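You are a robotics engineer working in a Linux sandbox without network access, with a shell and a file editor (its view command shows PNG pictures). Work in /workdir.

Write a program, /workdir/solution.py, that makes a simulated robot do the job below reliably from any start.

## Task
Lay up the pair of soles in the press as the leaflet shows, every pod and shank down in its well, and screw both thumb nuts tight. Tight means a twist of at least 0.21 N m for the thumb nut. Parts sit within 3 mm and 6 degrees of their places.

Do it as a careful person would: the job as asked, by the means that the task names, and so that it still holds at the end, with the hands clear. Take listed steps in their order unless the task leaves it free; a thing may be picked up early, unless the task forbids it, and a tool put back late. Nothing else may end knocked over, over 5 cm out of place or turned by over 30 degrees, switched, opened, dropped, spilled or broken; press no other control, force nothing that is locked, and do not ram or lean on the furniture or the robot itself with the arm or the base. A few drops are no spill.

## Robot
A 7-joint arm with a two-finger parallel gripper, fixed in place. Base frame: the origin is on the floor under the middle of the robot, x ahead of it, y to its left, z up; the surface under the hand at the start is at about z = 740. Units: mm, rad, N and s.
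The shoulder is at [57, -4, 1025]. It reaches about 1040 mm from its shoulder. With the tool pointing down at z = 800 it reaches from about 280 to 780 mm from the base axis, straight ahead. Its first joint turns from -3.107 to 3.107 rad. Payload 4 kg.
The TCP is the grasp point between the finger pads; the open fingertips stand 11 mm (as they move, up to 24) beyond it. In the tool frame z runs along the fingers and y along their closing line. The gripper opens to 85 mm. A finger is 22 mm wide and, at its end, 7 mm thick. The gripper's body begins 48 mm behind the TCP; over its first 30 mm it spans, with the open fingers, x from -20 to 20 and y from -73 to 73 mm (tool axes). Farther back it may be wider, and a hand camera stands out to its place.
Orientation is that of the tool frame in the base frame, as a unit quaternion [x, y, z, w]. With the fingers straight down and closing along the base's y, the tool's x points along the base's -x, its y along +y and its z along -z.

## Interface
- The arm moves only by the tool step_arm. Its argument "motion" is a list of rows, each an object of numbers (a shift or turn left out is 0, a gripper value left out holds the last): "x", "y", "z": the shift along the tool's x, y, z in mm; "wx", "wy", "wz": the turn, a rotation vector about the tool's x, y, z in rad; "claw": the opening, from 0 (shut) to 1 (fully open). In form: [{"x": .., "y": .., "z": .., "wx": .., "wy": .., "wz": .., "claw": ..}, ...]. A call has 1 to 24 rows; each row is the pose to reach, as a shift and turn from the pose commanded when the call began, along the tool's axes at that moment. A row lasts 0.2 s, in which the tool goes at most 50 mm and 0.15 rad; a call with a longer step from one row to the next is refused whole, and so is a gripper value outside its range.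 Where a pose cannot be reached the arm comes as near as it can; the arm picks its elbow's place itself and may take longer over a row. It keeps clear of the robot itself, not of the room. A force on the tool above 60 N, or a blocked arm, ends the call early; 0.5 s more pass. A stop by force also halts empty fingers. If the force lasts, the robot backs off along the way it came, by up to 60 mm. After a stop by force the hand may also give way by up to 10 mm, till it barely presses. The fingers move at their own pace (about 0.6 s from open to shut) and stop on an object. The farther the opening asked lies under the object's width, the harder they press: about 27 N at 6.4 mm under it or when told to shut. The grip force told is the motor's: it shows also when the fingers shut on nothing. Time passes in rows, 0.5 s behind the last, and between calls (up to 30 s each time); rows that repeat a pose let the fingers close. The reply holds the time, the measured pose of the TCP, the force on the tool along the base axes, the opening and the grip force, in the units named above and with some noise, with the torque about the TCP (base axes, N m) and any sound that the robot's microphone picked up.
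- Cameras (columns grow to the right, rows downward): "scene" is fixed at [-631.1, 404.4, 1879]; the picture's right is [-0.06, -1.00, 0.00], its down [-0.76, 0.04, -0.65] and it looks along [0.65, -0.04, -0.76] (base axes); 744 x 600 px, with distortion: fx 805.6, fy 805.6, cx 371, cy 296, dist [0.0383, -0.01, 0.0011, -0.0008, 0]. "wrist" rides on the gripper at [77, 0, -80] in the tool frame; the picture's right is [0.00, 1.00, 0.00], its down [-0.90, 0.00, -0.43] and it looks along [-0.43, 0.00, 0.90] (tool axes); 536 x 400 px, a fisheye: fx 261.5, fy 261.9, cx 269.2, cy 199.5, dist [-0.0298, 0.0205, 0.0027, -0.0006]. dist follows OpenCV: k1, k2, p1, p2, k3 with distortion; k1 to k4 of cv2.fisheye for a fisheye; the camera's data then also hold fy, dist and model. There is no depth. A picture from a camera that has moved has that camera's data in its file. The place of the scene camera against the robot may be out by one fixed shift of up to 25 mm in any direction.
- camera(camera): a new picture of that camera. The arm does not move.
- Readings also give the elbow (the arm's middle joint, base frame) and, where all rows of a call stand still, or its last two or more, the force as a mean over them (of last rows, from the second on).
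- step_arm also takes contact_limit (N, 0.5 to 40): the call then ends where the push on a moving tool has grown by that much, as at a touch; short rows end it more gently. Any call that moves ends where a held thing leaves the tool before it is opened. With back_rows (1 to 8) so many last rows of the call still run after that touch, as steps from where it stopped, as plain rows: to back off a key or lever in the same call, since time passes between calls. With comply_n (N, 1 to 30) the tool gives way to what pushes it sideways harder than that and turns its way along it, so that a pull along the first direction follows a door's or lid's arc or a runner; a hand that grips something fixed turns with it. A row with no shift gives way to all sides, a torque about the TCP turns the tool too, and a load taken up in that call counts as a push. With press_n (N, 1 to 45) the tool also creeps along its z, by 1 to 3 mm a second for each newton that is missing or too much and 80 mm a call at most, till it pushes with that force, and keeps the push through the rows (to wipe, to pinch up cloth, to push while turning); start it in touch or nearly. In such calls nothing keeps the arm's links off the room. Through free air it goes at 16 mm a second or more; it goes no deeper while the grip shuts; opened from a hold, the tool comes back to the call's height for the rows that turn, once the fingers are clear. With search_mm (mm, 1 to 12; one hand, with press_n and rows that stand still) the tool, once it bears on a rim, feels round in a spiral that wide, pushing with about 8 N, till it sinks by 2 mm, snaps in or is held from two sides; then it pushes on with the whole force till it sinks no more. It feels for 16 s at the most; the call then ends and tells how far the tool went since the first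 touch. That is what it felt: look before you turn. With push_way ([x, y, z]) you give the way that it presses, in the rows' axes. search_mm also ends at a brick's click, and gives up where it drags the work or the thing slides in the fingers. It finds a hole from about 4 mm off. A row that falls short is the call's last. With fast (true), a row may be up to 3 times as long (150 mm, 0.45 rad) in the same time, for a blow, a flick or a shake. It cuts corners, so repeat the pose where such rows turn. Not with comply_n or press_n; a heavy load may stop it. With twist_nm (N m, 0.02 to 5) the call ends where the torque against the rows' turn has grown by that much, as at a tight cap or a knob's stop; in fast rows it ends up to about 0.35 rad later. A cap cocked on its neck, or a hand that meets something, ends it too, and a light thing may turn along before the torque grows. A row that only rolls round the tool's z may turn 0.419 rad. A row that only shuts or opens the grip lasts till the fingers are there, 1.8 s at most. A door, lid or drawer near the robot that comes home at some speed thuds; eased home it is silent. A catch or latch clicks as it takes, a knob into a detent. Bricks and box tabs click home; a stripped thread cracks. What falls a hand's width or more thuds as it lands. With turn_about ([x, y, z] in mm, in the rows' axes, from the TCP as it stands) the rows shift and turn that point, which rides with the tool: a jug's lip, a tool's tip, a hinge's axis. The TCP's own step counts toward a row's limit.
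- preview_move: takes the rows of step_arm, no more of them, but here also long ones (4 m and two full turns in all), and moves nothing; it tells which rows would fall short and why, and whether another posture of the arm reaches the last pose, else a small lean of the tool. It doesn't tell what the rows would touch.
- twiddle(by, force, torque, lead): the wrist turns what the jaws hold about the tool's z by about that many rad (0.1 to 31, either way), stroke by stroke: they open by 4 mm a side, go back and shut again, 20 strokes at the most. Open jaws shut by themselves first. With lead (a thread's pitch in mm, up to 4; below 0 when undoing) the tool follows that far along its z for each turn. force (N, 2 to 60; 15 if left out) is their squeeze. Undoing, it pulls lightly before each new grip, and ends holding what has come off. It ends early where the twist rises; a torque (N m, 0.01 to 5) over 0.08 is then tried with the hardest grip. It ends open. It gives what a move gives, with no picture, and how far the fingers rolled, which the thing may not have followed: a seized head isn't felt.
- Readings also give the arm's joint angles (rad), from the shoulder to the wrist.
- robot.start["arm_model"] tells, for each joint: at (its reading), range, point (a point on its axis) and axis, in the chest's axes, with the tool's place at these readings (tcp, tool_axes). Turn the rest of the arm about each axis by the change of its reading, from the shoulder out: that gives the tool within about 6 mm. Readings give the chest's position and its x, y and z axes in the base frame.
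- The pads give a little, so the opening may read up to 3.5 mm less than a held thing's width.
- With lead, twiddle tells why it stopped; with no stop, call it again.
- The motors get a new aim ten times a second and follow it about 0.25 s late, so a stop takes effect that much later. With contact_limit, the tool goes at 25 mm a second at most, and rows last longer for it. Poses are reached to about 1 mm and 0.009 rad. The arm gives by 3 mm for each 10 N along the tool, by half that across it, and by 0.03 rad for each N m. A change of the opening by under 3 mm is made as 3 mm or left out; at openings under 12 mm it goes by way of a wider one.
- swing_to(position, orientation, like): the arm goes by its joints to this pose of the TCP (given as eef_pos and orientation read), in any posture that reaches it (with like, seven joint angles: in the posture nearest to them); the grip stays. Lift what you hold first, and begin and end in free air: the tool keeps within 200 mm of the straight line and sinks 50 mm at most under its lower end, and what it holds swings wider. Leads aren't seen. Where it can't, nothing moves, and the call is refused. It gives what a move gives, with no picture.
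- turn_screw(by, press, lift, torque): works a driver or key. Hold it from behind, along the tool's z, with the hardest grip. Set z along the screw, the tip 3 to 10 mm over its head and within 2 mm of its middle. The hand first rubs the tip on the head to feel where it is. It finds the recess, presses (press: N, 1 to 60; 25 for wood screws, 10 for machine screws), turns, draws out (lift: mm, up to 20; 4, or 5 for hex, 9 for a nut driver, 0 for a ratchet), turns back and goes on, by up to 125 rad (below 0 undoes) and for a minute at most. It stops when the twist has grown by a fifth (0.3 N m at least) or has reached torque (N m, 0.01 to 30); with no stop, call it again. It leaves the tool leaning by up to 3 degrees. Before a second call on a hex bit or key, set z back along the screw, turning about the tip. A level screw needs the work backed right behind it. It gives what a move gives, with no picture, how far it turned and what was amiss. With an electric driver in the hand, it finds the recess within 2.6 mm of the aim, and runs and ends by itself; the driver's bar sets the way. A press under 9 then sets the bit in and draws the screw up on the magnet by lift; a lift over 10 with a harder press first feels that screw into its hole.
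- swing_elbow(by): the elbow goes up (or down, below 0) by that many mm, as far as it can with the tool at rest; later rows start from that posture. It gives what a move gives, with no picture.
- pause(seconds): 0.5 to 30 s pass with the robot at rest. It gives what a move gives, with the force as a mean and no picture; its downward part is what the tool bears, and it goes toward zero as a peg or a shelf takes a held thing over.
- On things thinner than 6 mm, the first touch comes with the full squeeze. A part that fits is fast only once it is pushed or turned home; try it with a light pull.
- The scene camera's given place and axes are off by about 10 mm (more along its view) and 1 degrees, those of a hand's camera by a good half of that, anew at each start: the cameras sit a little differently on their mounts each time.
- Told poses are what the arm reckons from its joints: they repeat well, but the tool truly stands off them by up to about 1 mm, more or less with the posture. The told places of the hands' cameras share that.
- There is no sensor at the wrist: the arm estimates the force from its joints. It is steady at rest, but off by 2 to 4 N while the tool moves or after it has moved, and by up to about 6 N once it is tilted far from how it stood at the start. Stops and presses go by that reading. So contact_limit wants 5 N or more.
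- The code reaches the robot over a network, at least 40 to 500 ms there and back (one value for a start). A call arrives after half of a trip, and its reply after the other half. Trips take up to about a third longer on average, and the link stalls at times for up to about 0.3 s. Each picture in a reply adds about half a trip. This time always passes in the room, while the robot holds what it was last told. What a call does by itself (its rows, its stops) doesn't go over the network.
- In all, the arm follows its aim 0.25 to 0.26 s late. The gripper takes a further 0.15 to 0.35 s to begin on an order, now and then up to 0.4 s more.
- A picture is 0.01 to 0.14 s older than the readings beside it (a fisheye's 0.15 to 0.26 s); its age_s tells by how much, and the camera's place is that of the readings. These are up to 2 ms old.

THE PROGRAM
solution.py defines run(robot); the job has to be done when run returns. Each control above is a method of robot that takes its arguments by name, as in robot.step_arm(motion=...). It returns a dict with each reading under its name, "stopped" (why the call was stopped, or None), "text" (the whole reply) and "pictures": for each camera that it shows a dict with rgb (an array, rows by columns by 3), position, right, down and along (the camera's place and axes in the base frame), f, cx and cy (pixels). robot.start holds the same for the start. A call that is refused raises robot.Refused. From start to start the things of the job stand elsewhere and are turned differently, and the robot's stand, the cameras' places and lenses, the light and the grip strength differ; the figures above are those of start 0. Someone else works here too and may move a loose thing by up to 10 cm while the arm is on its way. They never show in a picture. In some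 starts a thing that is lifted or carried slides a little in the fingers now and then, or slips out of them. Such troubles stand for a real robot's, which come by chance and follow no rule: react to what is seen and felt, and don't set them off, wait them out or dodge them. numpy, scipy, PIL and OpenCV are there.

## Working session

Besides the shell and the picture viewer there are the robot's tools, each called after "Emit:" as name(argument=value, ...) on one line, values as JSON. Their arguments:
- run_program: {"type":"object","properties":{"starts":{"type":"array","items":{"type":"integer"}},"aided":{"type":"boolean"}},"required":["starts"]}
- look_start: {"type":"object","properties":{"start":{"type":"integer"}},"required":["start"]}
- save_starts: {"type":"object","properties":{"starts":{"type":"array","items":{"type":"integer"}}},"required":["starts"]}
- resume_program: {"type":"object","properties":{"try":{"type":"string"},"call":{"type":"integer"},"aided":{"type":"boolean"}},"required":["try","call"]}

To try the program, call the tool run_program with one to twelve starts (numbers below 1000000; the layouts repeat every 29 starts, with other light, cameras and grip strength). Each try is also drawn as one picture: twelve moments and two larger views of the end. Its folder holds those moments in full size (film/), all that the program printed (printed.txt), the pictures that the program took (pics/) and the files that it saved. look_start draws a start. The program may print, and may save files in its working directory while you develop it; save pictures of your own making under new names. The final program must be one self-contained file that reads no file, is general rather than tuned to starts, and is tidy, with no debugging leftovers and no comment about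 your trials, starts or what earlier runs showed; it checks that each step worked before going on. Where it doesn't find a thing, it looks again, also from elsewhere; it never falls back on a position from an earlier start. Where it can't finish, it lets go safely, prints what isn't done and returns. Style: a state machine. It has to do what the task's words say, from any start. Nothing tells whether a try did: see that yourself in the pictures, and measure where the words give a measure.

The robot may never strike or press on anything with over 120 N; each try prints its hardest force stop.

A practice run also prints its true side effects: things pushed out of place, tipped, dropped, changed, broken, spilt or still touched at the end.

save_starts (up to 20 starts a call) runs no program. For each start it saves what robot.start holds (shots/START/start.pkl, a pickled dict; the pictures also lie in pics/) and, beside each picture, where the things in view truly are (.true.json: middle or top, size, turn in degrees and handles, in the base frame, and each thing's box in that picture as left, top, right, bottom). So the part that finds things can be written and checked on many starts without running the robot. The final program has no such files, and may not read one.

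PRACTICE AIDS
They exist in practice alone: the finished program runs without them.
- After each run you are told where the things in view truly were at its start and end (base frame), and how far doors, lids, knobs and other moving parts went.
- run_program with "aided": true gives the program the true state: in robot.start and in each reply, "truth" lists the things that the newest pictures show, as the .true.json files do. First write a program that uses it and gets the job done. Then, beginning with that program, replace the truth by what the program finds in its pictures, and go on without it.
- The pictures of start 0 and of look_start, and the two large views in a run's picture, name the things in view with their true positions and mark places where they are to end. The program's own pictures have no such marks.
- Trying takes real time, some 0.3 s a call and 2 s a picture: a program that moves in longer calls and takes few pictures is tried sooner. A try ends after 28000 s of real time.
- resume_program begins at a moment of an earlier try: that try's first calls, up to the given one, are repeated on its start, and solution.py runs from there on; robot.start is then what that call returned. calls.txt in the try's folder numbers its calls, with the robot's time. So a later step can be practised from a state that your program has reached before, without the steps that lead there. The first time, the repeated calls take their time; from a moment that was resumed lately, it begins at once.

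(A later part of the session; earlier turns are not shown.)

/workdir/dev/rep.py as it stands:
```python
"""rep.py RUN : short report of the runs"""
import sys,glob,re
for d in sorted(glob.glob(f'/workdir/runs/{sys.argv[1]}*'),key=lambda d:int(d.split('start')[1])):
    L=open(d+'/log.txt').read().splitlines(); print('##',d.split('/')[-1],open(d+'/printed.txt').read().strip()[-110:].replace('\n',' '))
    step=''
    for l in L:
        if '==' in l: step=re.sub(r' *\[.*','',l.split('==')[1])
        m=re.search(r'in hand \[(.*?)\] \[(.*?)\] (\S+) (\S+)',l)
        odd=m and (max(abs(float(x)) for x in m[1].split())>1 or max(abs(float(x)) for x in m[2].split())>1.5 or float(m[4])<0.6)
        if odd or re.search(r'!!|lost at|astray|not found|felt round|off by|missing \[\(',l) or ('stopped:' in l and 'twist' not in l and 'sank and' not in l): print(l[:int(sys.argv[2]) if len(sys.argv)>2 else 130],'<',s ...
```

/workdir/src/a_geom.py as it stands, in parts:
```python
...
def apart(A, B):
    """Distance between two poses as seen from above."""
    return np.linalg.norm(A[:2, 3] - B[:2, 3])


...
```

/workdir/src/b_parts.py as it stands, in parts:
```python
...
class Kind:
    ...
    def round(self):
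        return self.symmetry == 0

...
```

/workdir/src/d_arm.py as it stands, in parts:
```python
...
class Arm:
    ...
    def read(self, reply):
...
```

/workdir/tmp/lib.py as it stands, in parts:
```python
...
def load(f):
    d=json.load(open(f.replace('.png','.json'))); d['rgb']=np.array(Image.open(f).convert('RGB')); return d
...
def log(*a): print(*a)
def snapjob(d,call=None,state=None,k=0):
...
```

```bash
cd /workdir && python dev/rep.py 029 140 | grep -v "off by\|stopped: stopped in row\|in hand" | awk '/^## /{p=($2!~/52|55/)} p'; sed -n '/== shank/,$p' runs/029_start52/log.txt | head -24 | cut -c1-150; echo; sed -n '/== thumb/,$p' runs/029_start55/log.txt | grep -v "off by" | head -70| cut -c1-170
```

```text
## 029_start33 Done: the soles are laid up and both nuts are tight.
 14 !! setback in pick the part is not under the hand <  outsole (left)
## 029_start49 Done: the soles are laid up and both nuts are tight.
121    felt round [-0.56 -0.76  7.02  0.14  0.14 -0.28] <  thumb nut (left)
## 029_start50 Done: the soles are laid up and both nuts are tight.
 50 !! setback in carry stopped in row 23: the held thing left the tool; the commanded pose is now the measured one <  yellow heel pod (right)
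 50    lost at [-74.  -55.1  41.9   0.1   0.3  44.9] 30.4 <  yellow heel pod (right)
 53    astray at ([-72.4, -54.9, 15.9, 10.2, -15.8, -3.2], 0.79) ([-72.3, -55.3, 15.6, 4.3, -18.3, -0.9], 0.79) <  yellow heel pod (right)
 72 !! setback in carry stopped in row 17: the held thing left the tool; the commanded pose is now the measured one <  green small pod (right)
 72    lost at [  29.2 -172.3   37.6   -0.4    0.2   25.7] 13.6 <  green small pod (right)
100 !! setback in carry stopped in row 19: the held thing left the tool; the commanded pose is now the measured one <  press board (right)
100    lost at [-163.9 -287.8   16.7    0.    -0.3  -66.8] 25.2 <  press board (right)
103 !! setback in pick the part is not under the hand <  press board (right)
106    astray at ([-170.3, -396.9, -12.0, 0.0, 0.0, -86.6], 0.9) ([-170.3, -396.9, -12.0, 0.0, 0.0, -86.6], 0.9) <  press board (right)
115    felt round [-0.42  2.7  -1.3  -0.46 -0.26 -2.42] <  bar
120    felt round [-0.98 -0.48  6.22 -0.21 -0.24  0.22] <  thumb nut (left)
125    felt round [-0.28 -0.74  7.34  0.1  -0.79 -0.07] <  thumb nut (right)
## 029_start53 Done: the soles are laid up and both nuts are tight.
 22 missing [('yellow heel pod', 1), ('yellow heel pod', 1)] 18 < 
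 54 !! setback in pick the part is not under the hand <  yellow heel pod (left)
120    felt round [-0.54 -0.98  7.25  0.02 -1.3  -0.13] <  thumb nut (left)
## 029_start57 Done: the soles are laid up and both nuts are tight.
 30 !! setback in carry stopped in row 12: the held thing left the tool; the commanded pose is now the measured one <  midsole (right)
 30    lost at [-134.5  257.3   17.9    0.2   -0.3   11.4] 44.9 <  midsole (right)
 33    astray at ([-101.5, 303.0, -8.5, 4.3, 2.1, 13.7], 0.99) ([-101.5, 303.0, -8.5, 4.4, 2.1, 13.7], 0.99) <  midsole (right)
102 !! setback in set_down stopped in row 10: the held thing left the tool; the commanded pose is now the measured one <  press board (left)
102    lost at [-12.2 352.4   3.8   0.3   0.1   0.9] 23.1 <  press board (left)
109 !! setback in pick the part is not under the hand <  press board (left)
112    astray at ([-53.8, 305.1, -12.0, 0.0, 0.0, 2.9], 0.85) ([-53.8, 305.1, -12.0, 0.0, 0.0, 2.9], 0.85) <  press board (left)
114 !! setback in pick the part is not under the hand <  press board (left)
117    astray at ([-53.4, 304.9, -12.0, 0.0, 0.0, 2.9], 0.92) ([-53.4, 304.9, -12.0, 0.0, 0.0, 2.9], 0.92) <  press board (left)
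139 !! setback in carry stopped in row 10: the held thing left the tool; the commanded pose is now the measured one <  thumb nut (left)
139    lost at [-126.   168.6   37.5    0.1    0.1   31. ] 22.8 <  thumb nut (left)
144    felt round [-0.13 -0.16  6.98  0.31 -1.3   0.56] <  thumb nut (left)
## 029_start67 Done: the soles are laid up and both nuts are tight.
 14 !! setback in pick the part is not under the hand <  outsole (left)
 99 !! setback in carry stopped in row 11: the held thing left the tool; the commanded pose is now the measured one <  green small pod (right)
 99    lost at [ -45.1 -279.6    6.3   -0.3   -0.   -28.3] 14. <  green small pod (right)
114    felt round [-3.21 -0.94 -0.86  0.45  0.68  0.23] <  press board (left)
115 !! setback in seek the arm fell short <  press board (right)
129    felt round [-0.79  1.59 -0.13 -0.17  0.04 -0.05] <  bar
134    felt round [-0.92 -0.46  6.8   0.04  0.24 -0.18] <  thumb nut (left)
 45 == shank (left) [-158.5 -379.6  -12.     0.     0.    65.3] r 440.1
 47    confirm [-159.  -380.3  -12.     0.     0.    65.3] ([-159.7, -380.2, -12.0, 0.0, 0.0, 65.0], 1.0)
 48    shut 18. 28.6 moved [-0.1   0.24  0.41] 0.7 1. [-0.16  0.28] J [ 0.92 -0.41]
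 48    goal cost 0.1 180.
 49    in hand [ 0.21 -0.07  0.01] [ 0.    0.09 -0.19] 0.7 1.
 49    midsole [ 0.1 55.4 -0. ] [ 0.4 55.5  0. ] 0.63 0.94
 49    seat 5.53 [ 0.46 -0.04  5.53 -0.24  0.06 -0.22] [-1.2 -1.3  0.4]
 49    tamp -1.14
 50 !! setback in seek the hand cannot get at it
 53    astray at ([-137.3, 63.3, -12.0, 0.0, 0.0, 81.9], 1.0) ([-137.3, 63.3, -12.0, 0.0, 0.0, 81.9], 1.0)
 53 !! setback in seek the hand cannot get at it
 56    astray at ([-137.2, 63.2, -12.0, 0.0, 0.0, 81.9], 0.99) ([-137.2, 63.2, -12.0, 0.0, 0.0, 81.9], 0.99)
 56 !! setback in seek the hand cannot get at it
 59    astray at ([-137.4, 63.3, -12.0, 0.0, 0.0, 81.9], 1.0) ([-137.4, 63.3, -12.0, 0.0, 0.0, 82.0], 1.0)
 59 !! setback in seek the hand cannot get at it
 62    astray at ([-137.1, 63.5, -12.0, 0.0, 0.0, 82.0], 0.99) ([-137.1, 63.5, -12.0, 0.0, 0.0, 82.0], 0.99)
 62 !! setback in seek the hand cannot get at it
 65    astray at ([-137.6, 63.3, -12.0, 0.0, 0.0, 81.9], 1.0) ([-137.6, 63.3, -12.0, 0.0, 0.0, 81.9], 1.0)
 65 !! setback in seek the hand cannot get at it
 68    astray at ([-137.1, 63.4, -12.0, 0.0, 0.0, 82.0], 0.99) ([-137.1, 63.4, -12.0, 0.0, 0.0, 82.0], 0.99)
 68 !! setback in seek the hand cannot get at it
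 71    astray at ([-137.1, 63.7, -12.0, 0.0, 0.0, 81.9], 0.99) ([-137.1, 63.6, -12.0, 0.0, 0.0, 81.9], 0.99)
 71 !! setback in seek the hand cannot get at it
 74    astray at ([-137.5, 63.2, -12.0, 0.0, 0.0, 81.9], 1.0) ([-137.5, 63.2, -12.0, 0.0, 0.0, 81.9], 1.0)

127 == thumb nut (left) [-196.2  448.   -12.     0.     0.   -44.9] r 537.8
129    confirm [-196.2  448.   -12.     0.     0.   -44.9] ([-195.6, 448.0, -12.0, 0.0, 0.0, -44.9], 0.91)
130    shut 29.6 17.9 moved [-0.19  0.02  0.  ] 0.79 0.94 [1.01 0.71] J [ 0.86 -0.29]
130    goal cost 0.01 15.
131    in hand [-0.06  0.04  0.03] [0.   0.32 0.  ] 0.78 0.94
131    seat 7.49 [-0.27 -0.79  7.49 -0.12  0.06 -0.03] [-2.4 -3.3  5.8]
131    twiddle 20 0.06 16.06 6 None 44.5
131    twiddle 18.12 0.06 12.57 5 None 44.5
131    stopped: the grip shut on nothing force [ 1.2 -0.3  0.3] z 852.5
131    twiddle 5.56 0.06 4.12 3 None 0.
131 !! setback in run_down the grip shut on nothing
134    astray at ([-7.8, 119.4, 61.4, 0.0, 0.0, -43.5], 0.76) ([-7.8, 119.4, 61.4, 0.0, 0.0, -50.6], 0.76)
134    stage with [ 0.08 -0.    0.  ] 29.4 True
134 == thumb nut (left) [ -7.8 119.4  61.4   0.    0.  -43.5] r 515.17
135    confirm [ -7.8 119.4  61.5   0.    0.  -43.5] ([-7.8, 119.2, 61.5, 0.0, 0.0, -43.5], 0.62)
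136    shut 29.9 20.5 moved [ 0.52 -0.51  0.  ] 0.75 0.39 [0.33 2.25] J [ 0.91 -0.09]
136    set down at [-24.1 197.  -12.    0.    0.  -43.5]
136    stopped: stopped in row 6: the held thing left the tool; the commanded pose is now the measured one force [ 0.3  0.1 -0.4] z 864.4
136    stopped: stopped in row 6: the held thing left the tool; the commanded pose is now the measured one force [ 0.3  0.1 -0.4] z 864.4
136 !! setback in set_down stopped in row 6: the held thing left the tool; the commanded pose is now the measured one
136    lost at [  2.7 118.7  87.3   0.1  -0.3  16. ] 21.6
137    missed thumb nut [  2.7 118.7 -12.    0.    0.   16. ]
138    missed thumb nut [  2.7 118.7 -12.    0.    0.   16. ]
139    missed thumb nut [  2.7 118.7 -12.    0.    0.   16. ]
139    astray at ([-7.8, 119.3, 61.5, 0.0, 0.0, -41.4], 0.69) ([-7.8, 119.4, 61.5, 0.0, 0.0, -42.2], 0.68)
139    stage with [ 0.12 -0.    0.  ] 29.4 True
139 == thumb nut (left) [ -7.8 119.3  61.5   0.    0.  -41.4] r 515.18
140    confirm [ -7.8 119.3  61.7   0.    0.  -41.4] ([-7.8, 119.3, 61.7, 0.0, 0.0, -41.4], 0.6)
141    shut 29.9 22.4 moved [ 1.99 -0.48  0.  ] 0.74 0.4 [1.12 3.03] J [ 0.91 -0.06]
141    set down at [-24.1 197.  -12.    0.    0.  -41.4]
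141    stopped: stopped in row 6: the held thing left the tool; the commanded pose is now the measured one force [-0.2  1.   0. ] z 864.9
141    stopped: stopped in row 6: the held thing left the tool; the commanded pose is now the measured one force [-0.2  1.   0. ] z 864.9
141 !! setback in set_down stopped in row 6: the held thing left the tool; the commanded pose is now the measured one
141    lost at [  1.9 119.1  87.9  -0.1  -0.1  18.3] 22.4
142    missed thumb nut [  1.9 119.1 -12.    0.    0.   18.3]
143    missed thumb nut [  1.9 119.1 -12.    0.    0.   18.3]
144    missed thumb nut [  1.9 119.1 -12.    0.    0.   18.3]
144    astray at ([-7.8, 119.6, 60.8, 0.0, 0.0, -42.6], 0.91) ([-7.8, 119.6, 60.8, 0.0, 0.0, -48.4], 0.91)
144    stage with [ 0.09 -0.    0.  ] 29.4 True
144 == thumb nut (left) [ -7.8 119.6  60.8   0.    0.  -42.6] r 515.23
145    confirm [ -7.9 119.4  61.3   0.    0.  -42.6] ([-8.1, 119.2, 61.3, 0.0, 0.0, -42.6], 0.6)
146    shut 29.9 19.7 moved [ 2.2  -0.66  0.  ] 0.75 0.25 [0.39 0.6 ] J [ 0.91 -0.07]
146    set down at [-24.1 197.  -12.    0.    0.  -42.6]
146    stopped: stopped in row 5: the held thing left the tool; the commanded pose is now the measured one force [ 1.2 -0.1 -1.1] z 864.7
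146    stopped: stopped in row 5: the held thing left the tool; the commanded pose is now the measured one force [ 1.2 -0.1 -1.1] z 864.7
146 !! setback in set_down stopped in row 5: the held thing left the tool; the commanded pose is now the measured one
146    lost at [ -1.2 119.3  87.2  -0.2  -0.2  17. ] 20.
147    missed thumb nut [ -1.2 119.3 -12.    0.    0.   17. ]
148    missed thumb nut [ -1.2 119.3 -12.    0.    0.   17. ]
149    missed thumb nut [ -1.2 119.3 -12.    0.    0.   17. ]
149    astray at ([-14.5, 121.5, 63.2, -16.9, 41.3, -42.6], 0.77) ([-14.5, 121.5, 63.2, -17.1, 41.0, -43.0], 0.76)
149    stage with [-0.56 -0.07 -0.04] 29.4 True
149 == thumb nut (left) [-14.5 121.5  63.2 -16.9  41.3 -42.6] r 509.04
150    stage with [-0.29 -0.05  0.06] 29.4 True
150 == thumb nut (left) [-14.8 120.4  63.  -21.7  38.1 -41.1] r 508.54
151    confirm [-14.7 119.5  63.  -25.3  36.4 -40.2] ([-14.4, 119.3, 62.7, -25.3, 36.4, -40.2], 0.67)
152    shut 29.6 18. moved [ 0.67 -0.67  0.  ] 0.72 0.69 [0.9  5.15] J [ 1.   -0.32]
152    set down at [ -6.4 179.4 -12.    0.    0.  -24.6]
152    stopped: stopped in row 5: the held thing left the tool; the commanded pose is now the measured one force [-0.5  0.4  0.4] z 872.5
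152    stopped: stopped in row 5: the held thing left the tool; the commanded pose is now the measured one force [-0.5  0.4  0.4] z 872.5
152 !! setback in set_down stopped in row 5: the held thing left the tool; the commanded pose is now the measured one
152    lost at [-14.9 119.4  94.9   0.1  43.1  -1.6] 20.8
153    missed thumb nut [-14.9 119.4 -12.    0.    0.   -1.6]
154    missed thumb nut [-14.9 119.4 -12.    0.    0.   -1.6]
155    missed thumb nut [-14.9 119.4 -12.    0.    0.   -1.6]
155    astray at ([-7.2, 120.0, 61.5, 0.0, 0.0, -51.8], 0.68) ([-7.2, 120.0, 61.5, 0.0, 0.0, -44.5], 0.67)
155    stage with [-0.07 -0.    0.  ] 29.4 True
155 == thumb nut (left) [ -7.2 120.   61.5   0.    0.  -51.8] r 515.92
156    confirm [ -7.2 120.   61.6   0.    0.  -51.8] ([-7.3, 119.9, 61.6, 0.0, 0.0, -51.8], 0.69)
157    shut 29.6 17.9 moved [2.06 0.25 0.  ] 0.76 0.35 [0.68 1.32] J [1.05 0.48]
```

```bash
cd /workdir && sed -n '/== press board (left)/,/== bar/p' runs/029_start67/log.txt | cut -c1-190; cat > tmp/t21.py <<'E'
exec(open('/workdir/tmp/lib.py').read())
for d in sorted(glob.glob('runs/029*')+glob.glob('runs/028*')):
    S=pickle.load(open(d+'/snaps.pkl','rb')); cs=sorted(S); out=[]
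    for a,b in zip(cs,cs[1:]):
        if S[a][0]=='run_down':
            ja,jb=snapjob(d,a),snapjob(d,b); out.append(np.round([ja.arm.T[2,3],jb.arm.T[2,3]-ja.arm.T[2,3],apart(ja.arm.T,jb.arm.T),ja.arm.force[2]],1).tolist())
    print(d[5:],out,[l.split()[4] for l in open(d+'/log.txt') if 'twiddle' in l])
E
python tmp/t21.py
```

```text
105 == press board (left) [  11.   504.5  -12.     0.     0.  -115.5] r 795.84
107    confirm [  11.9  504.7  -12.     0.     0.  -115.5] ([12.2, 505.1, -12.0, 0.0, 0.0, -115.7], 0.82)
108    shut 34. 32.8 moved [ 0.65  1.17 -0.05] 0.44 0.96 [-0.5  -1.08] J [1.01 0.43]
108    set down at [ -90.6  407.8  -12.     0.     0.  -115.7]
109    in hand [-0.35 -0.08  0.06] [ 0.01  0.17 -0.24] 0.45 1.
109 == press board (left) [ -90.6  407.8  -12.     0.     0.  -115.7] r 656.2
111    confirm [ -89.8  408.8  -12.     0.     0.  -116. ] ([-89.8, 408.5, -12.0, 0.0, 0.0, -116.1], 0.85)
112    shut 34. 32.3 moved [ 0.08  0.99 -0.  ] 0.61 0.96 [-0.44 -0.99] J [1.18 0.29]
112    goal cost 2.42 0.
113    in hand [-0.42 -0.13 -0.14] [ 0.   -0.27 -0.02] 0.6 0.97
113    seat 3.1 [-0.9   0.62  3.1  -0.   -0.3  -0.15] [-0.9  0.6  0.3]
114    in hand [ 0.35 -0.15  0.02] [-0.   -1.32 -0.12] 0.6 0.96
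114    seat 2.68 [-0.81  0.37  2.68  0.04 -0.02  0.13] [0.6 0.1 2.1]
114    stopped: stopped in row 2: it sank and bears again, or is held from two sides; the commanded pose is now the measured one force [-0.3  3.3  0.2] z 812.0
114    felt round [-3.21 -0.94 -0.86  0.45  0.68  0.23]
115    lies [-2.   -1.1   0.   -0.46] 0.8 0.76
115    stage with [-0.01  0.87 -0.  ] 33. True
115 == press board (right) [ 170.7 -473.2  -12.     0.     0.   148.1] r 920.01
115    off by [  43.33 -226.67   14.28    0.76   -0.28   -1.52] .9]
out of reach, approached as far as the arm can: row 10 (row 10: joint 4 at its end (1 is at the shoulder); short by 7.0 mm and 0.052 rad)
joints allow a turn about the tool's z of: [5.236, -0.698]
chest position: [-0.0, 0.2, 1024.8]
chest axes: [[1.0, 0.0, 0.0], [0.0, 1.0, 0.0], [0.0, 0.0, 1.0]]
115 !! setback in seek the arm fell short
116    stage with [-0.    0.87  0.  ] 33. True
116 == press board (right) [ 170.6 -473.4  -12.     0.     0.   148.4] r 920.04
118    confirm [ 171.5 -473.6  -12.     0.     0.   148.4] ([171.1, -473.9, -12.0, 0.0, 0.0, 148.7], 0.93)
119    shut 34. 31.8 moved [ 0.46  0.02 -0.47] 0.4 0.96 [ 0.48 -0.46] J [0.16 0.11]
119    set down at [ -34.7 -352.1  -12.     0.     0.   148.7]
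120    in hand [0.23 0.12 0.01] [-0.01  0.14  0.18] 0.4 0.96
120 == press board (right) [ -34.7 -352.1  -12.     0.     0.   148.7] r 681.71
122    confirm [ -31.7 -353.5  -12.     0.     0.   148.1] ([-32.2, -353.7, -12.0, 0.0, 0.0, 148.3], 0.84)
123    shut 34. 32. moved [ 0.41 -1.02 -0.26] 0.6 0.97 [-0.33 -1.19] J [1.25 0.04]
123    goal cost 2.41 0.
124    in hand [ 0.   -0.03 -0.16] [-0.01 -0.11  0.14] 0.6 0.99
124    seat 2.29 [-0.59 -0.07  2.29 -0.03 -0.09 -0.09] [-0.5  0.5  1.5]
125    lies [0.36 0.6  0.   0.12] 0.83 0.95
125 == bar [-208.5  -23.6  -12.     0.     0.    94.7] r 405.19
028_start30 [[850.0, -6.6, 0.3, 3.1], [849.1, -4.8, 0.6, 1.8]] ['15.88', '12.57', '5.72', '15.88', '12.57', '5.72', '3.33', '3.63', '3.35', '0.19']
028_start36 [[849.2, -4.8, 1.5, 2.4], [849.4, -3.9, 1.1, 1.7]] ['0.51', '15.18', '12.57', '5.93', '16.06', '12.57', '5.55', '2.86', '3.96', '0.31', '0.23']
028_start37 [[849.1, -4.9, 0.2, 7.9], [849.4, -5.0, 0.3, 2.5]] ['15.88', '12.57', '5.72', '15.71', '9.62', '8.85', '3.33', '3.54', '0.02', '0.17']
028_start38 [] []
028_start39 [[849.4, -4.6, 0.9, 6.8], [850.1, -3.8, 0.4, 2.8]] ['16.06', '12.57', '5.55', '12.93', '12.57', '8.67', '3.33', '3.72', '0.04', '0.02']
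028_start40 [[849.5, -3.0, 1.4, 4.2], [850.0, -3.5, 1.6, 2.1]] ['12.76', '9.43', '11.99', '12.74', '10.61', '0.68', '10.14', '3.53', '3.54', '0.02', '0.02']
028_start41 [[849.6, -4.2, 1.0, 4.6], [849.2, -4.6, 0.6, 3.8]] ['15.88', '12.57', '5.72', '15.88', '12.57', '5.72', '3.33', '3.54', '0.', '0.02']
028_start43 [[849.2, -12.5, 0.3, 1.4], [849.5, -11.8, 0.6, 4.0]] ['15.71', '12.58', '5.88', '15.88', '12.57', '5.72', '3.16', '3.82', '0.02', '0.02']
028_start44 [[848.9, -6.3, 0.4, 1.7], [849.1, -5.3, 0.4, 2.9]] ['16.06', '12.57', '5.55', '10.14', '0.93', '15.36', '7.75', '2.88', '3.72', '6.65', '0.04']
028_start45 [[849.7, -6.5, 1.7, 0.7], [849.7, -7.8, 1.4, 4.0]] ['7.24', '15.18', '11.75', '15.88', '12.57', '5.72', '3.32', '3.86', '0.02', '0.02']
028_start47 [[849.5, -4.6, 0.2, 3.9], [849.4, -4.4, 0.8, 5.3]] ['15.88', '12.57', '5.72', '16.06', '12.57', '5.55', '3.02', '3.54', '0.02', '0.02']
028_start48 [[848.8, -5.4, 0.4, 10.3], [849.3, -4.8, 0.4, 1.2]] ['16.06', '12.57', '5.55', '16.06', '12.57', '5.55', '3.02', '3.7', '0.14', '0.02']
029_start33 [[849.7, -4.7, 0.3, 4.6], [850.2, -4.6, 0.7, 4.4]] ['16.06', '12.57', '5.55', '16.06', '12.57', '5.55', '2.86', '4.31', '0.37', '0.19']
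029_start49 [[849.6, -5.9, 0.3, 1.9], [849.6, -5.9, 0.1, 6.5]] ['15.71', '12.57', '5.9', '16.06', '12.57', '5.55', '3.33', '3.81', '0.02', '0.14']
029_start50 [[848.5, -3.4, 0.7, -0.4], [849.2, -6.2, 0.4, -1.1]] ['16.06', '12.57', '5.55', '16.23', '12.57', '5.38', '3.16', '3.37', '0.37', '0.02']
029_start52 [] []
029_start53 [[849.4, -7.0, 1.2, 1.9], [849.1, -5.2, 1.8, 7.1]] ['9.2', '12.22', '12.57', '16.06', '12.57', '5.55', '2.86', '3.89', '0.02', '0.02']
029_start55 [[850.1, 2.4, 0.3, 5.8]] ['16.06', '12.57', '4.12']
029_start57 [[849.3, -6.1, 0.5, 1.1], [849.9, -5.9, 0.9, 2.9]] ['15.71', '12.57', '5.9', '15.88', '12.57', '5.72', '3.25', '3.25', '0.04', '0.02']
029_start67 [[849.7, -5.0, 1.3, 0.3], [849.4, -5.7, 1.4, 4.7]] ['15.71', '12.57', '5.9', '15.71', '12.57', '5.9', '3.37', '3.81', '0.02', '0.02']
```

```bash
cd /workdir && wc -l src/*.py && cat src/a_geom.py src/b_parts.py
```

```text
  102 src/a_geom.py
  172 src/b_parts.py
  410 src/c_vision.py
  176 src/d_arm.py
  224 src/e_plan.py
  533 src/f_job.py
 1617 total
"""Lays up a pair of soles in a pin press and screws the press down.

Lengths are in mm, angles in rad; poses are 4 x 4 matrices in the base frame unless said otherwise.
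A part's frame lies in the middle of its underside, with x along it (on a sole toward the toe).
The press frame lies in the middle of the plate's top, with x toward the toes and y to the left.
"""
from dataclasses import dataclass, field
from functools import cache
from itertools import product

import cv2
import numpy as np
from scipy.interpolate import CubicSpline
from scipy.ndimage import gaussian_filter1d, maximum_filter
from scipy.spatial.transform import Rotation


# ---------------------------------------------------------------- geometry

FLIP = np.diag([1.0, -1.0, -1.0])


def rotv(v):
    return Rotation.from_rotvec(np.asarray(v, float)).as_matrix()


def rotz(angle):
    c, s = np.cos(angle), np.sin(angle)
    return np.array([[c, -s, 0], [s, c, 0], [0, 0, 1.0]])


def logr(R):
    return Rotation.from_matrix(R).as_rotvec()


def wrap(angle):
    return (angle + np.pi) % (2 * np.pi) - np.pi


def ramp(x, low, high):
    return np.clip((x - low) / (high - low), 0, 1)


def pose(R=None, p=(0, 0, 0)):
    T = np.eye(4)
    if R is not None:
        T[:3, :3] = R
    T[:3, 3] = p
    return T


def flat(x, y, z, yaw=0.0):
    return pose(rotz(yaw), (x, y, z))


def nudge(step):
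    return pose(rotv(step[3:6]), step[:3])


def step_of(T):
    return np.r_[T[:3, 3], logr(T[:3, :3])]


def inv(T):
    return pose(T[:3, :3].T, -T[:3, :3].T @ T[:3, 3])


def apply(T, points):
    return np.asarray(points, float) @ T[:3, :3].T + T[:3, 3]


def at_height(points, z):
    return np.c_[points, np.full(len(points), z)]


def raised(T, by):
    return flat(0, 0, by) @ T


def yaw_of(T):
    return np.arctan2(T[1, 0], T[0, 0])


def heading_of(tool):
    """The heading of a tool pose, told by its closing line, which stays about level."""
    return np.arctan2(tool[0, 1], -tool[1, 1])


def lean_of(T):
    return np.arccos(np.clip(T[2, 2], -1, 1))


def apart(A, B):
    """Distance between two poses as seen from above."""
    return np.linalg.norm(A[:2, 3] - B[:2, 3])


def down(heading, tilt=0.0, lean=0.0):
    """Tool axes with the fingers down, the camera toward the heading and the tips tilted that way."""
    return Rotation.from_euler('ZYX', (heading, -tilt, lean)).as_matrix() @ FLIP


# ---------------------------------------------------------------- the press and its parts

TABLE, PLATE = 740.0, 752.0
LEFT, RIGHT = 1, -1
SOLE_Y = 55.1
STUD_X, STUD_Y, STUD_TOP = -7.8, 119.3, 78.0
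PINS = [(-112.0, 55.9), (-65.8, 21.3), (-66.1, 91.8), (35.6, 99.1), (57.9, 11.0), (112.0, 45.5)]
PIN_TOP = 34.0
PITCH, THREAD = 1.25, 7.5
PRINTED = np.array([
    (-104.9, -1.2), (-100.5, -15.7), (-87.9, -24.4), (-72.8, -27.3), (-57.4, -26.0), (-42.4, -22.6), (-27.4, -18.9),
    (-12.1, -17.1), (3.2, -19.0), (17.8, -24.1), (31.8, -30.6), (46.4, -35.6), (61.8, -37.2), (77.1, -35.4),
    (91.2, -29.6), (102.1, -18.7), (104.7, -3.7), (99.7, 10.7), (89.0, 21.7), (75.6, 29.3), (61.0, 34.4),
    (45.8, 36.8), (30.4, 36.8), (15.0, 35.0), (-0.2, 32.4), (-15.5, 30.2), (-30.9, 29.1), (-46.4, 29.5),
    (-61.8, 30.0), (-77.3, 29.3), (-91.8, 24.6), (-102.7, 14.0)])
WALL, RIM, LINE = range(3)


def sole(grow, n=120, y=0.0, side=LEFT):
    """Points and outward normals of the outline printed on the plate, grown by so much."""
    count = len(PRINTED)
    curve = CubicSpline(np.arange(count + 1), np.vstack([PRINTED, PRINTED[:1]]), bc_type='periodic')
    t = np.linspace(0, count, n, endpoint=False)
    along = curve(t, 1)
    normals = np.c_[along[:, 1], -along[:, 0]] / np.linalg.norm(along, axis=1)[:, None]
    return (curve(t) + grow * normals + [0, y]) * [1, side], normals * [1, side]


def circle(x, y, radius, n=36):
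    angles = np.linspace(0, 2 * np.pi, n, endpoint=False)
    normals = np.c_[np.cos(angles), np.sin(angles)]
    return [x, y] + radius * normals, normals


def segment(a, b, n):
    along = np.subtract(b, a) / np.linalg.norm(np.subtract(b, a))
    return np.linspace(a, b, n), np.tile([along[1], -along[0]], (n, 1))


def rectangle(x, y, length, width, nx, ny, corner=2.5):
    a, b = length / 2, width / 2
    sides = [segment((corner - a, -b), (a - corner, -b), nx), segment((a, corner - b), (a, b - corner), ny),
             segment((a - corner, b), (corner - a, b), nx), segment((-a, b - corner), (-a, corner - b), ny)]
    return np.vstack([points for points, _ in sides]) + [x, y], np.vstack([normals for _, normals in sides])


class Shape:
    """The edges that a picture shows of a thing, from (curve, sort, height, drop) entries.

    A WALL is the silhouette, which lies lower by its drop where it faces the camera;
    a RIM borders a darker hollow; a LINE is thin and dark.
    """

    def __init__(self, colour, curves, side=LEFT):
        counts = [len(curve[0]) for curve, *_ in curves]
        self.colour = colour
        self.sort, heights, self.drop = (np.repeat([entry[k] for entry in curves], counts) for k in (1, 2, 3))
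        self.points = np.c_[np.vstack([curve[0] for curve, *_ in curves]) * [1, side], heights]
        self.normals = np.c_[np.vstack([curve[1] for curve, *_ in curves]) * [1, side], np.zeros(len(heights))]


@dataclass(eq=False)
class Kind:
    """A kind of part, drawn as its left-hand version."""
    name: str
    colour: str
    height: float
    outline: tuple
    wall: tuple
    marks: list = field(default_factory=list)
    relief: list = field(default_factory=list)
    symmetry: int = 1

    @property
    def round(self):
        return self.symmetry == 0

    @property
    def sided(self):
        return self.symmetry == 1

    @property
    def size(self):
        return float(np.abs(self.outline[0]).max())

    def turns(self):
        """The turns that leave it looking the same."""
        return [flat(0, 0, 0, angle) for angle in np.linspace(0, 2 * np.pi, self.symmetry or 24, endpoint=False)]

    def nearest(self, T, to):
        return min((T @ turn for turn in self.turns()), key=lambda turned: abs(yaw_of(inv(to) @ turned)))

    def shape(self, side=LEFT, marked=True):
        return Shape(self.colour, [(self.outline, WALL, *self.wall)] + self.marks * marked, side)


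def body_points(kind, side):
    """Points all over a part's underside, in its own frame."""
    return at_height(np.vstack([kind.outline[0] * [1, side] * share for share in (1, 0.7, 0.35)]), 0)


def pod(name, colour, radius):
    rings = [(circle(0, 0, share * radius, 24), LINE, 10, 0) for share in (0.68, 0.34)]
    return Kind(name, colour, 10, circle(0, 0, radius - 0.15), (8.8, 7.8), rings, symmetry=0)


HEEL_WELL, SHANK_WELL, BALL_WELL = (-73.1, 1.0), (-12.1, 6.0), (47.9, -16.0)
SMALL_WELLS = [(42.9, 19.0), (82.9, -7.0)]
WELL_DEPTH = 10.4
WELLS = [circle(*HEEL_WELL, 19.8), rectangle(*SHANK_WELL, 61.3, 19.6, 16, 5), circle(*BALL_WELL, 13.75),
         *(circle(*well, 11.2) for well in SMALL_WELLS)]
PLATE_OUTLINE = rectangle(0, 0, 250, 276, 2, 2, 0)
HANDLE, HANDLE_TOP = (-7.5, 5.3, 68.0, 33.0), 25.0

OUTSOLE = Kind('outsole', 'dark', 8, sole(1.7), (8, 6))
MIDSOLE = Kind('midsole', 'blue', 17, sole(1.95), (17, 16.2), [(well, RIM, 17, 0) for well in WELLS],
               [(well, 17 - WELL_DEPTH) for well in WELLS])
BOARD = Kind('press board', 'wood', 9, sole(1.95), (9, 7), relief=[(rectangle(*HANDLE, 2, 2, 0), HANDLE_TOP)])
SHANK = Kind('shank', 'white', 10, rectangle(0, 0, 59.6, 17.8, 16, 6), (10, 0),
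             [(segment((-22, y), (22, y), 10), LINE, 10, 0) for y in (-4, 0, 4)], symmetry=2)
HEEL_POD = pod('yellow heel pod', 'yellow', 19.0)
BALL_POD = pod('red ball pod', 'red', 13.0)
SMALL_POD = pod('green small pod', 'green', 10.5)
BAR = Kind('bar', 'red', 10, rectangle(0, 0, 270, 28, 40, 8), (10, 8),
           [(circle(x, 0, 4.6, 16), RIM, 10, 0) for x in (-STUD_Y, STUD_Y)], symmetry=2)
NUT = Kind('thumb nut', 'dark', 15, circle(0, 0, 14.7, 48), (14.4, 9), [(circle(0, 0, 4, 20), RIM, 15, 0)],
           symmetry=0)
PRINT = Shape('print', [(sole(0, 140, SOLE_Y, side), LINE, 0, 0) for side in (LEFT, RIGHT)])
INSERTS = (SHANK, HEEL_POD, BALL_POD, SMALL_POD)
LEAFLET_WIDTH = 430.0
LEAFLET_FOOT = Shape('white', [(segment((0, LEAFLET_WIDTH / 2), (0, -LEAFLET_WIDTH / 2), 44), WALL, 0, 0)])
STOCK = {OUTSOLE: 1, MIDSOLE: 1, BOARD: 1, BAR: 1, SHANK: 2, HEEL_POD: 2, BALL_POD: 2, SMALL_POD: 4, NUT: 2}


@dataclass(eq=False)
class Part:
    kind: Kind
    side: int
    T: np.ndarray
    range: float = np.inf
    missed: bool = False

    @property
    def astray(self):
        """Whether it lies on something else than the table."""
        return abs(self.T[2, 3] - TABLE) > 0.5 or lean_of(self.T) > 0.01


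@dataclass(eq=False)
class Step:
    """One part to put in, and its place in the press frame."""
    kind: Kind
    side: int
    place: np.ndarray

    def __str__(self):
        return self.kind.name if self.kind is BAR else f'{self.kind.name} ({"left" if self.side == LEFT else "right"})'


def leaflet_steps():
    def pair(kind, z, x=0.0, y=0.0):
        return [Step(kind, side, flat(x, side * (SOLE_Y + y), z)) for side in (LEFT, RIGHT)]

    stack = OUTSOLE.height + MIDSOLE.height
    floor = stack - WELL_DEPTH
    return [*pair(OUTSOLE, 0), *pair(MIDSOLE, OUTSOLE.height),
            *pair(SHANK, floor, *SHANK_WELL), *pair(HEEL_POD, floor, *HEEL_WELL), *pair(BALL_POD, floor, *BALL_WELL),
            *pair(SMALL_POD, floor, *SMALL_WELLS[0]), *pair(SMALL_POD, floor, *SMALL_WELLS[1]), *pair(BOARD, stack),
            Step(BAR, LEFT, flat(STUD_X, 0, stack + HANDLE_TOP, np.pi / 2)),
            *pair(NUT, stack + HANDLE_TOP + BAR.height, STUD_X, STUD_Y - SOLE_Y)]
```

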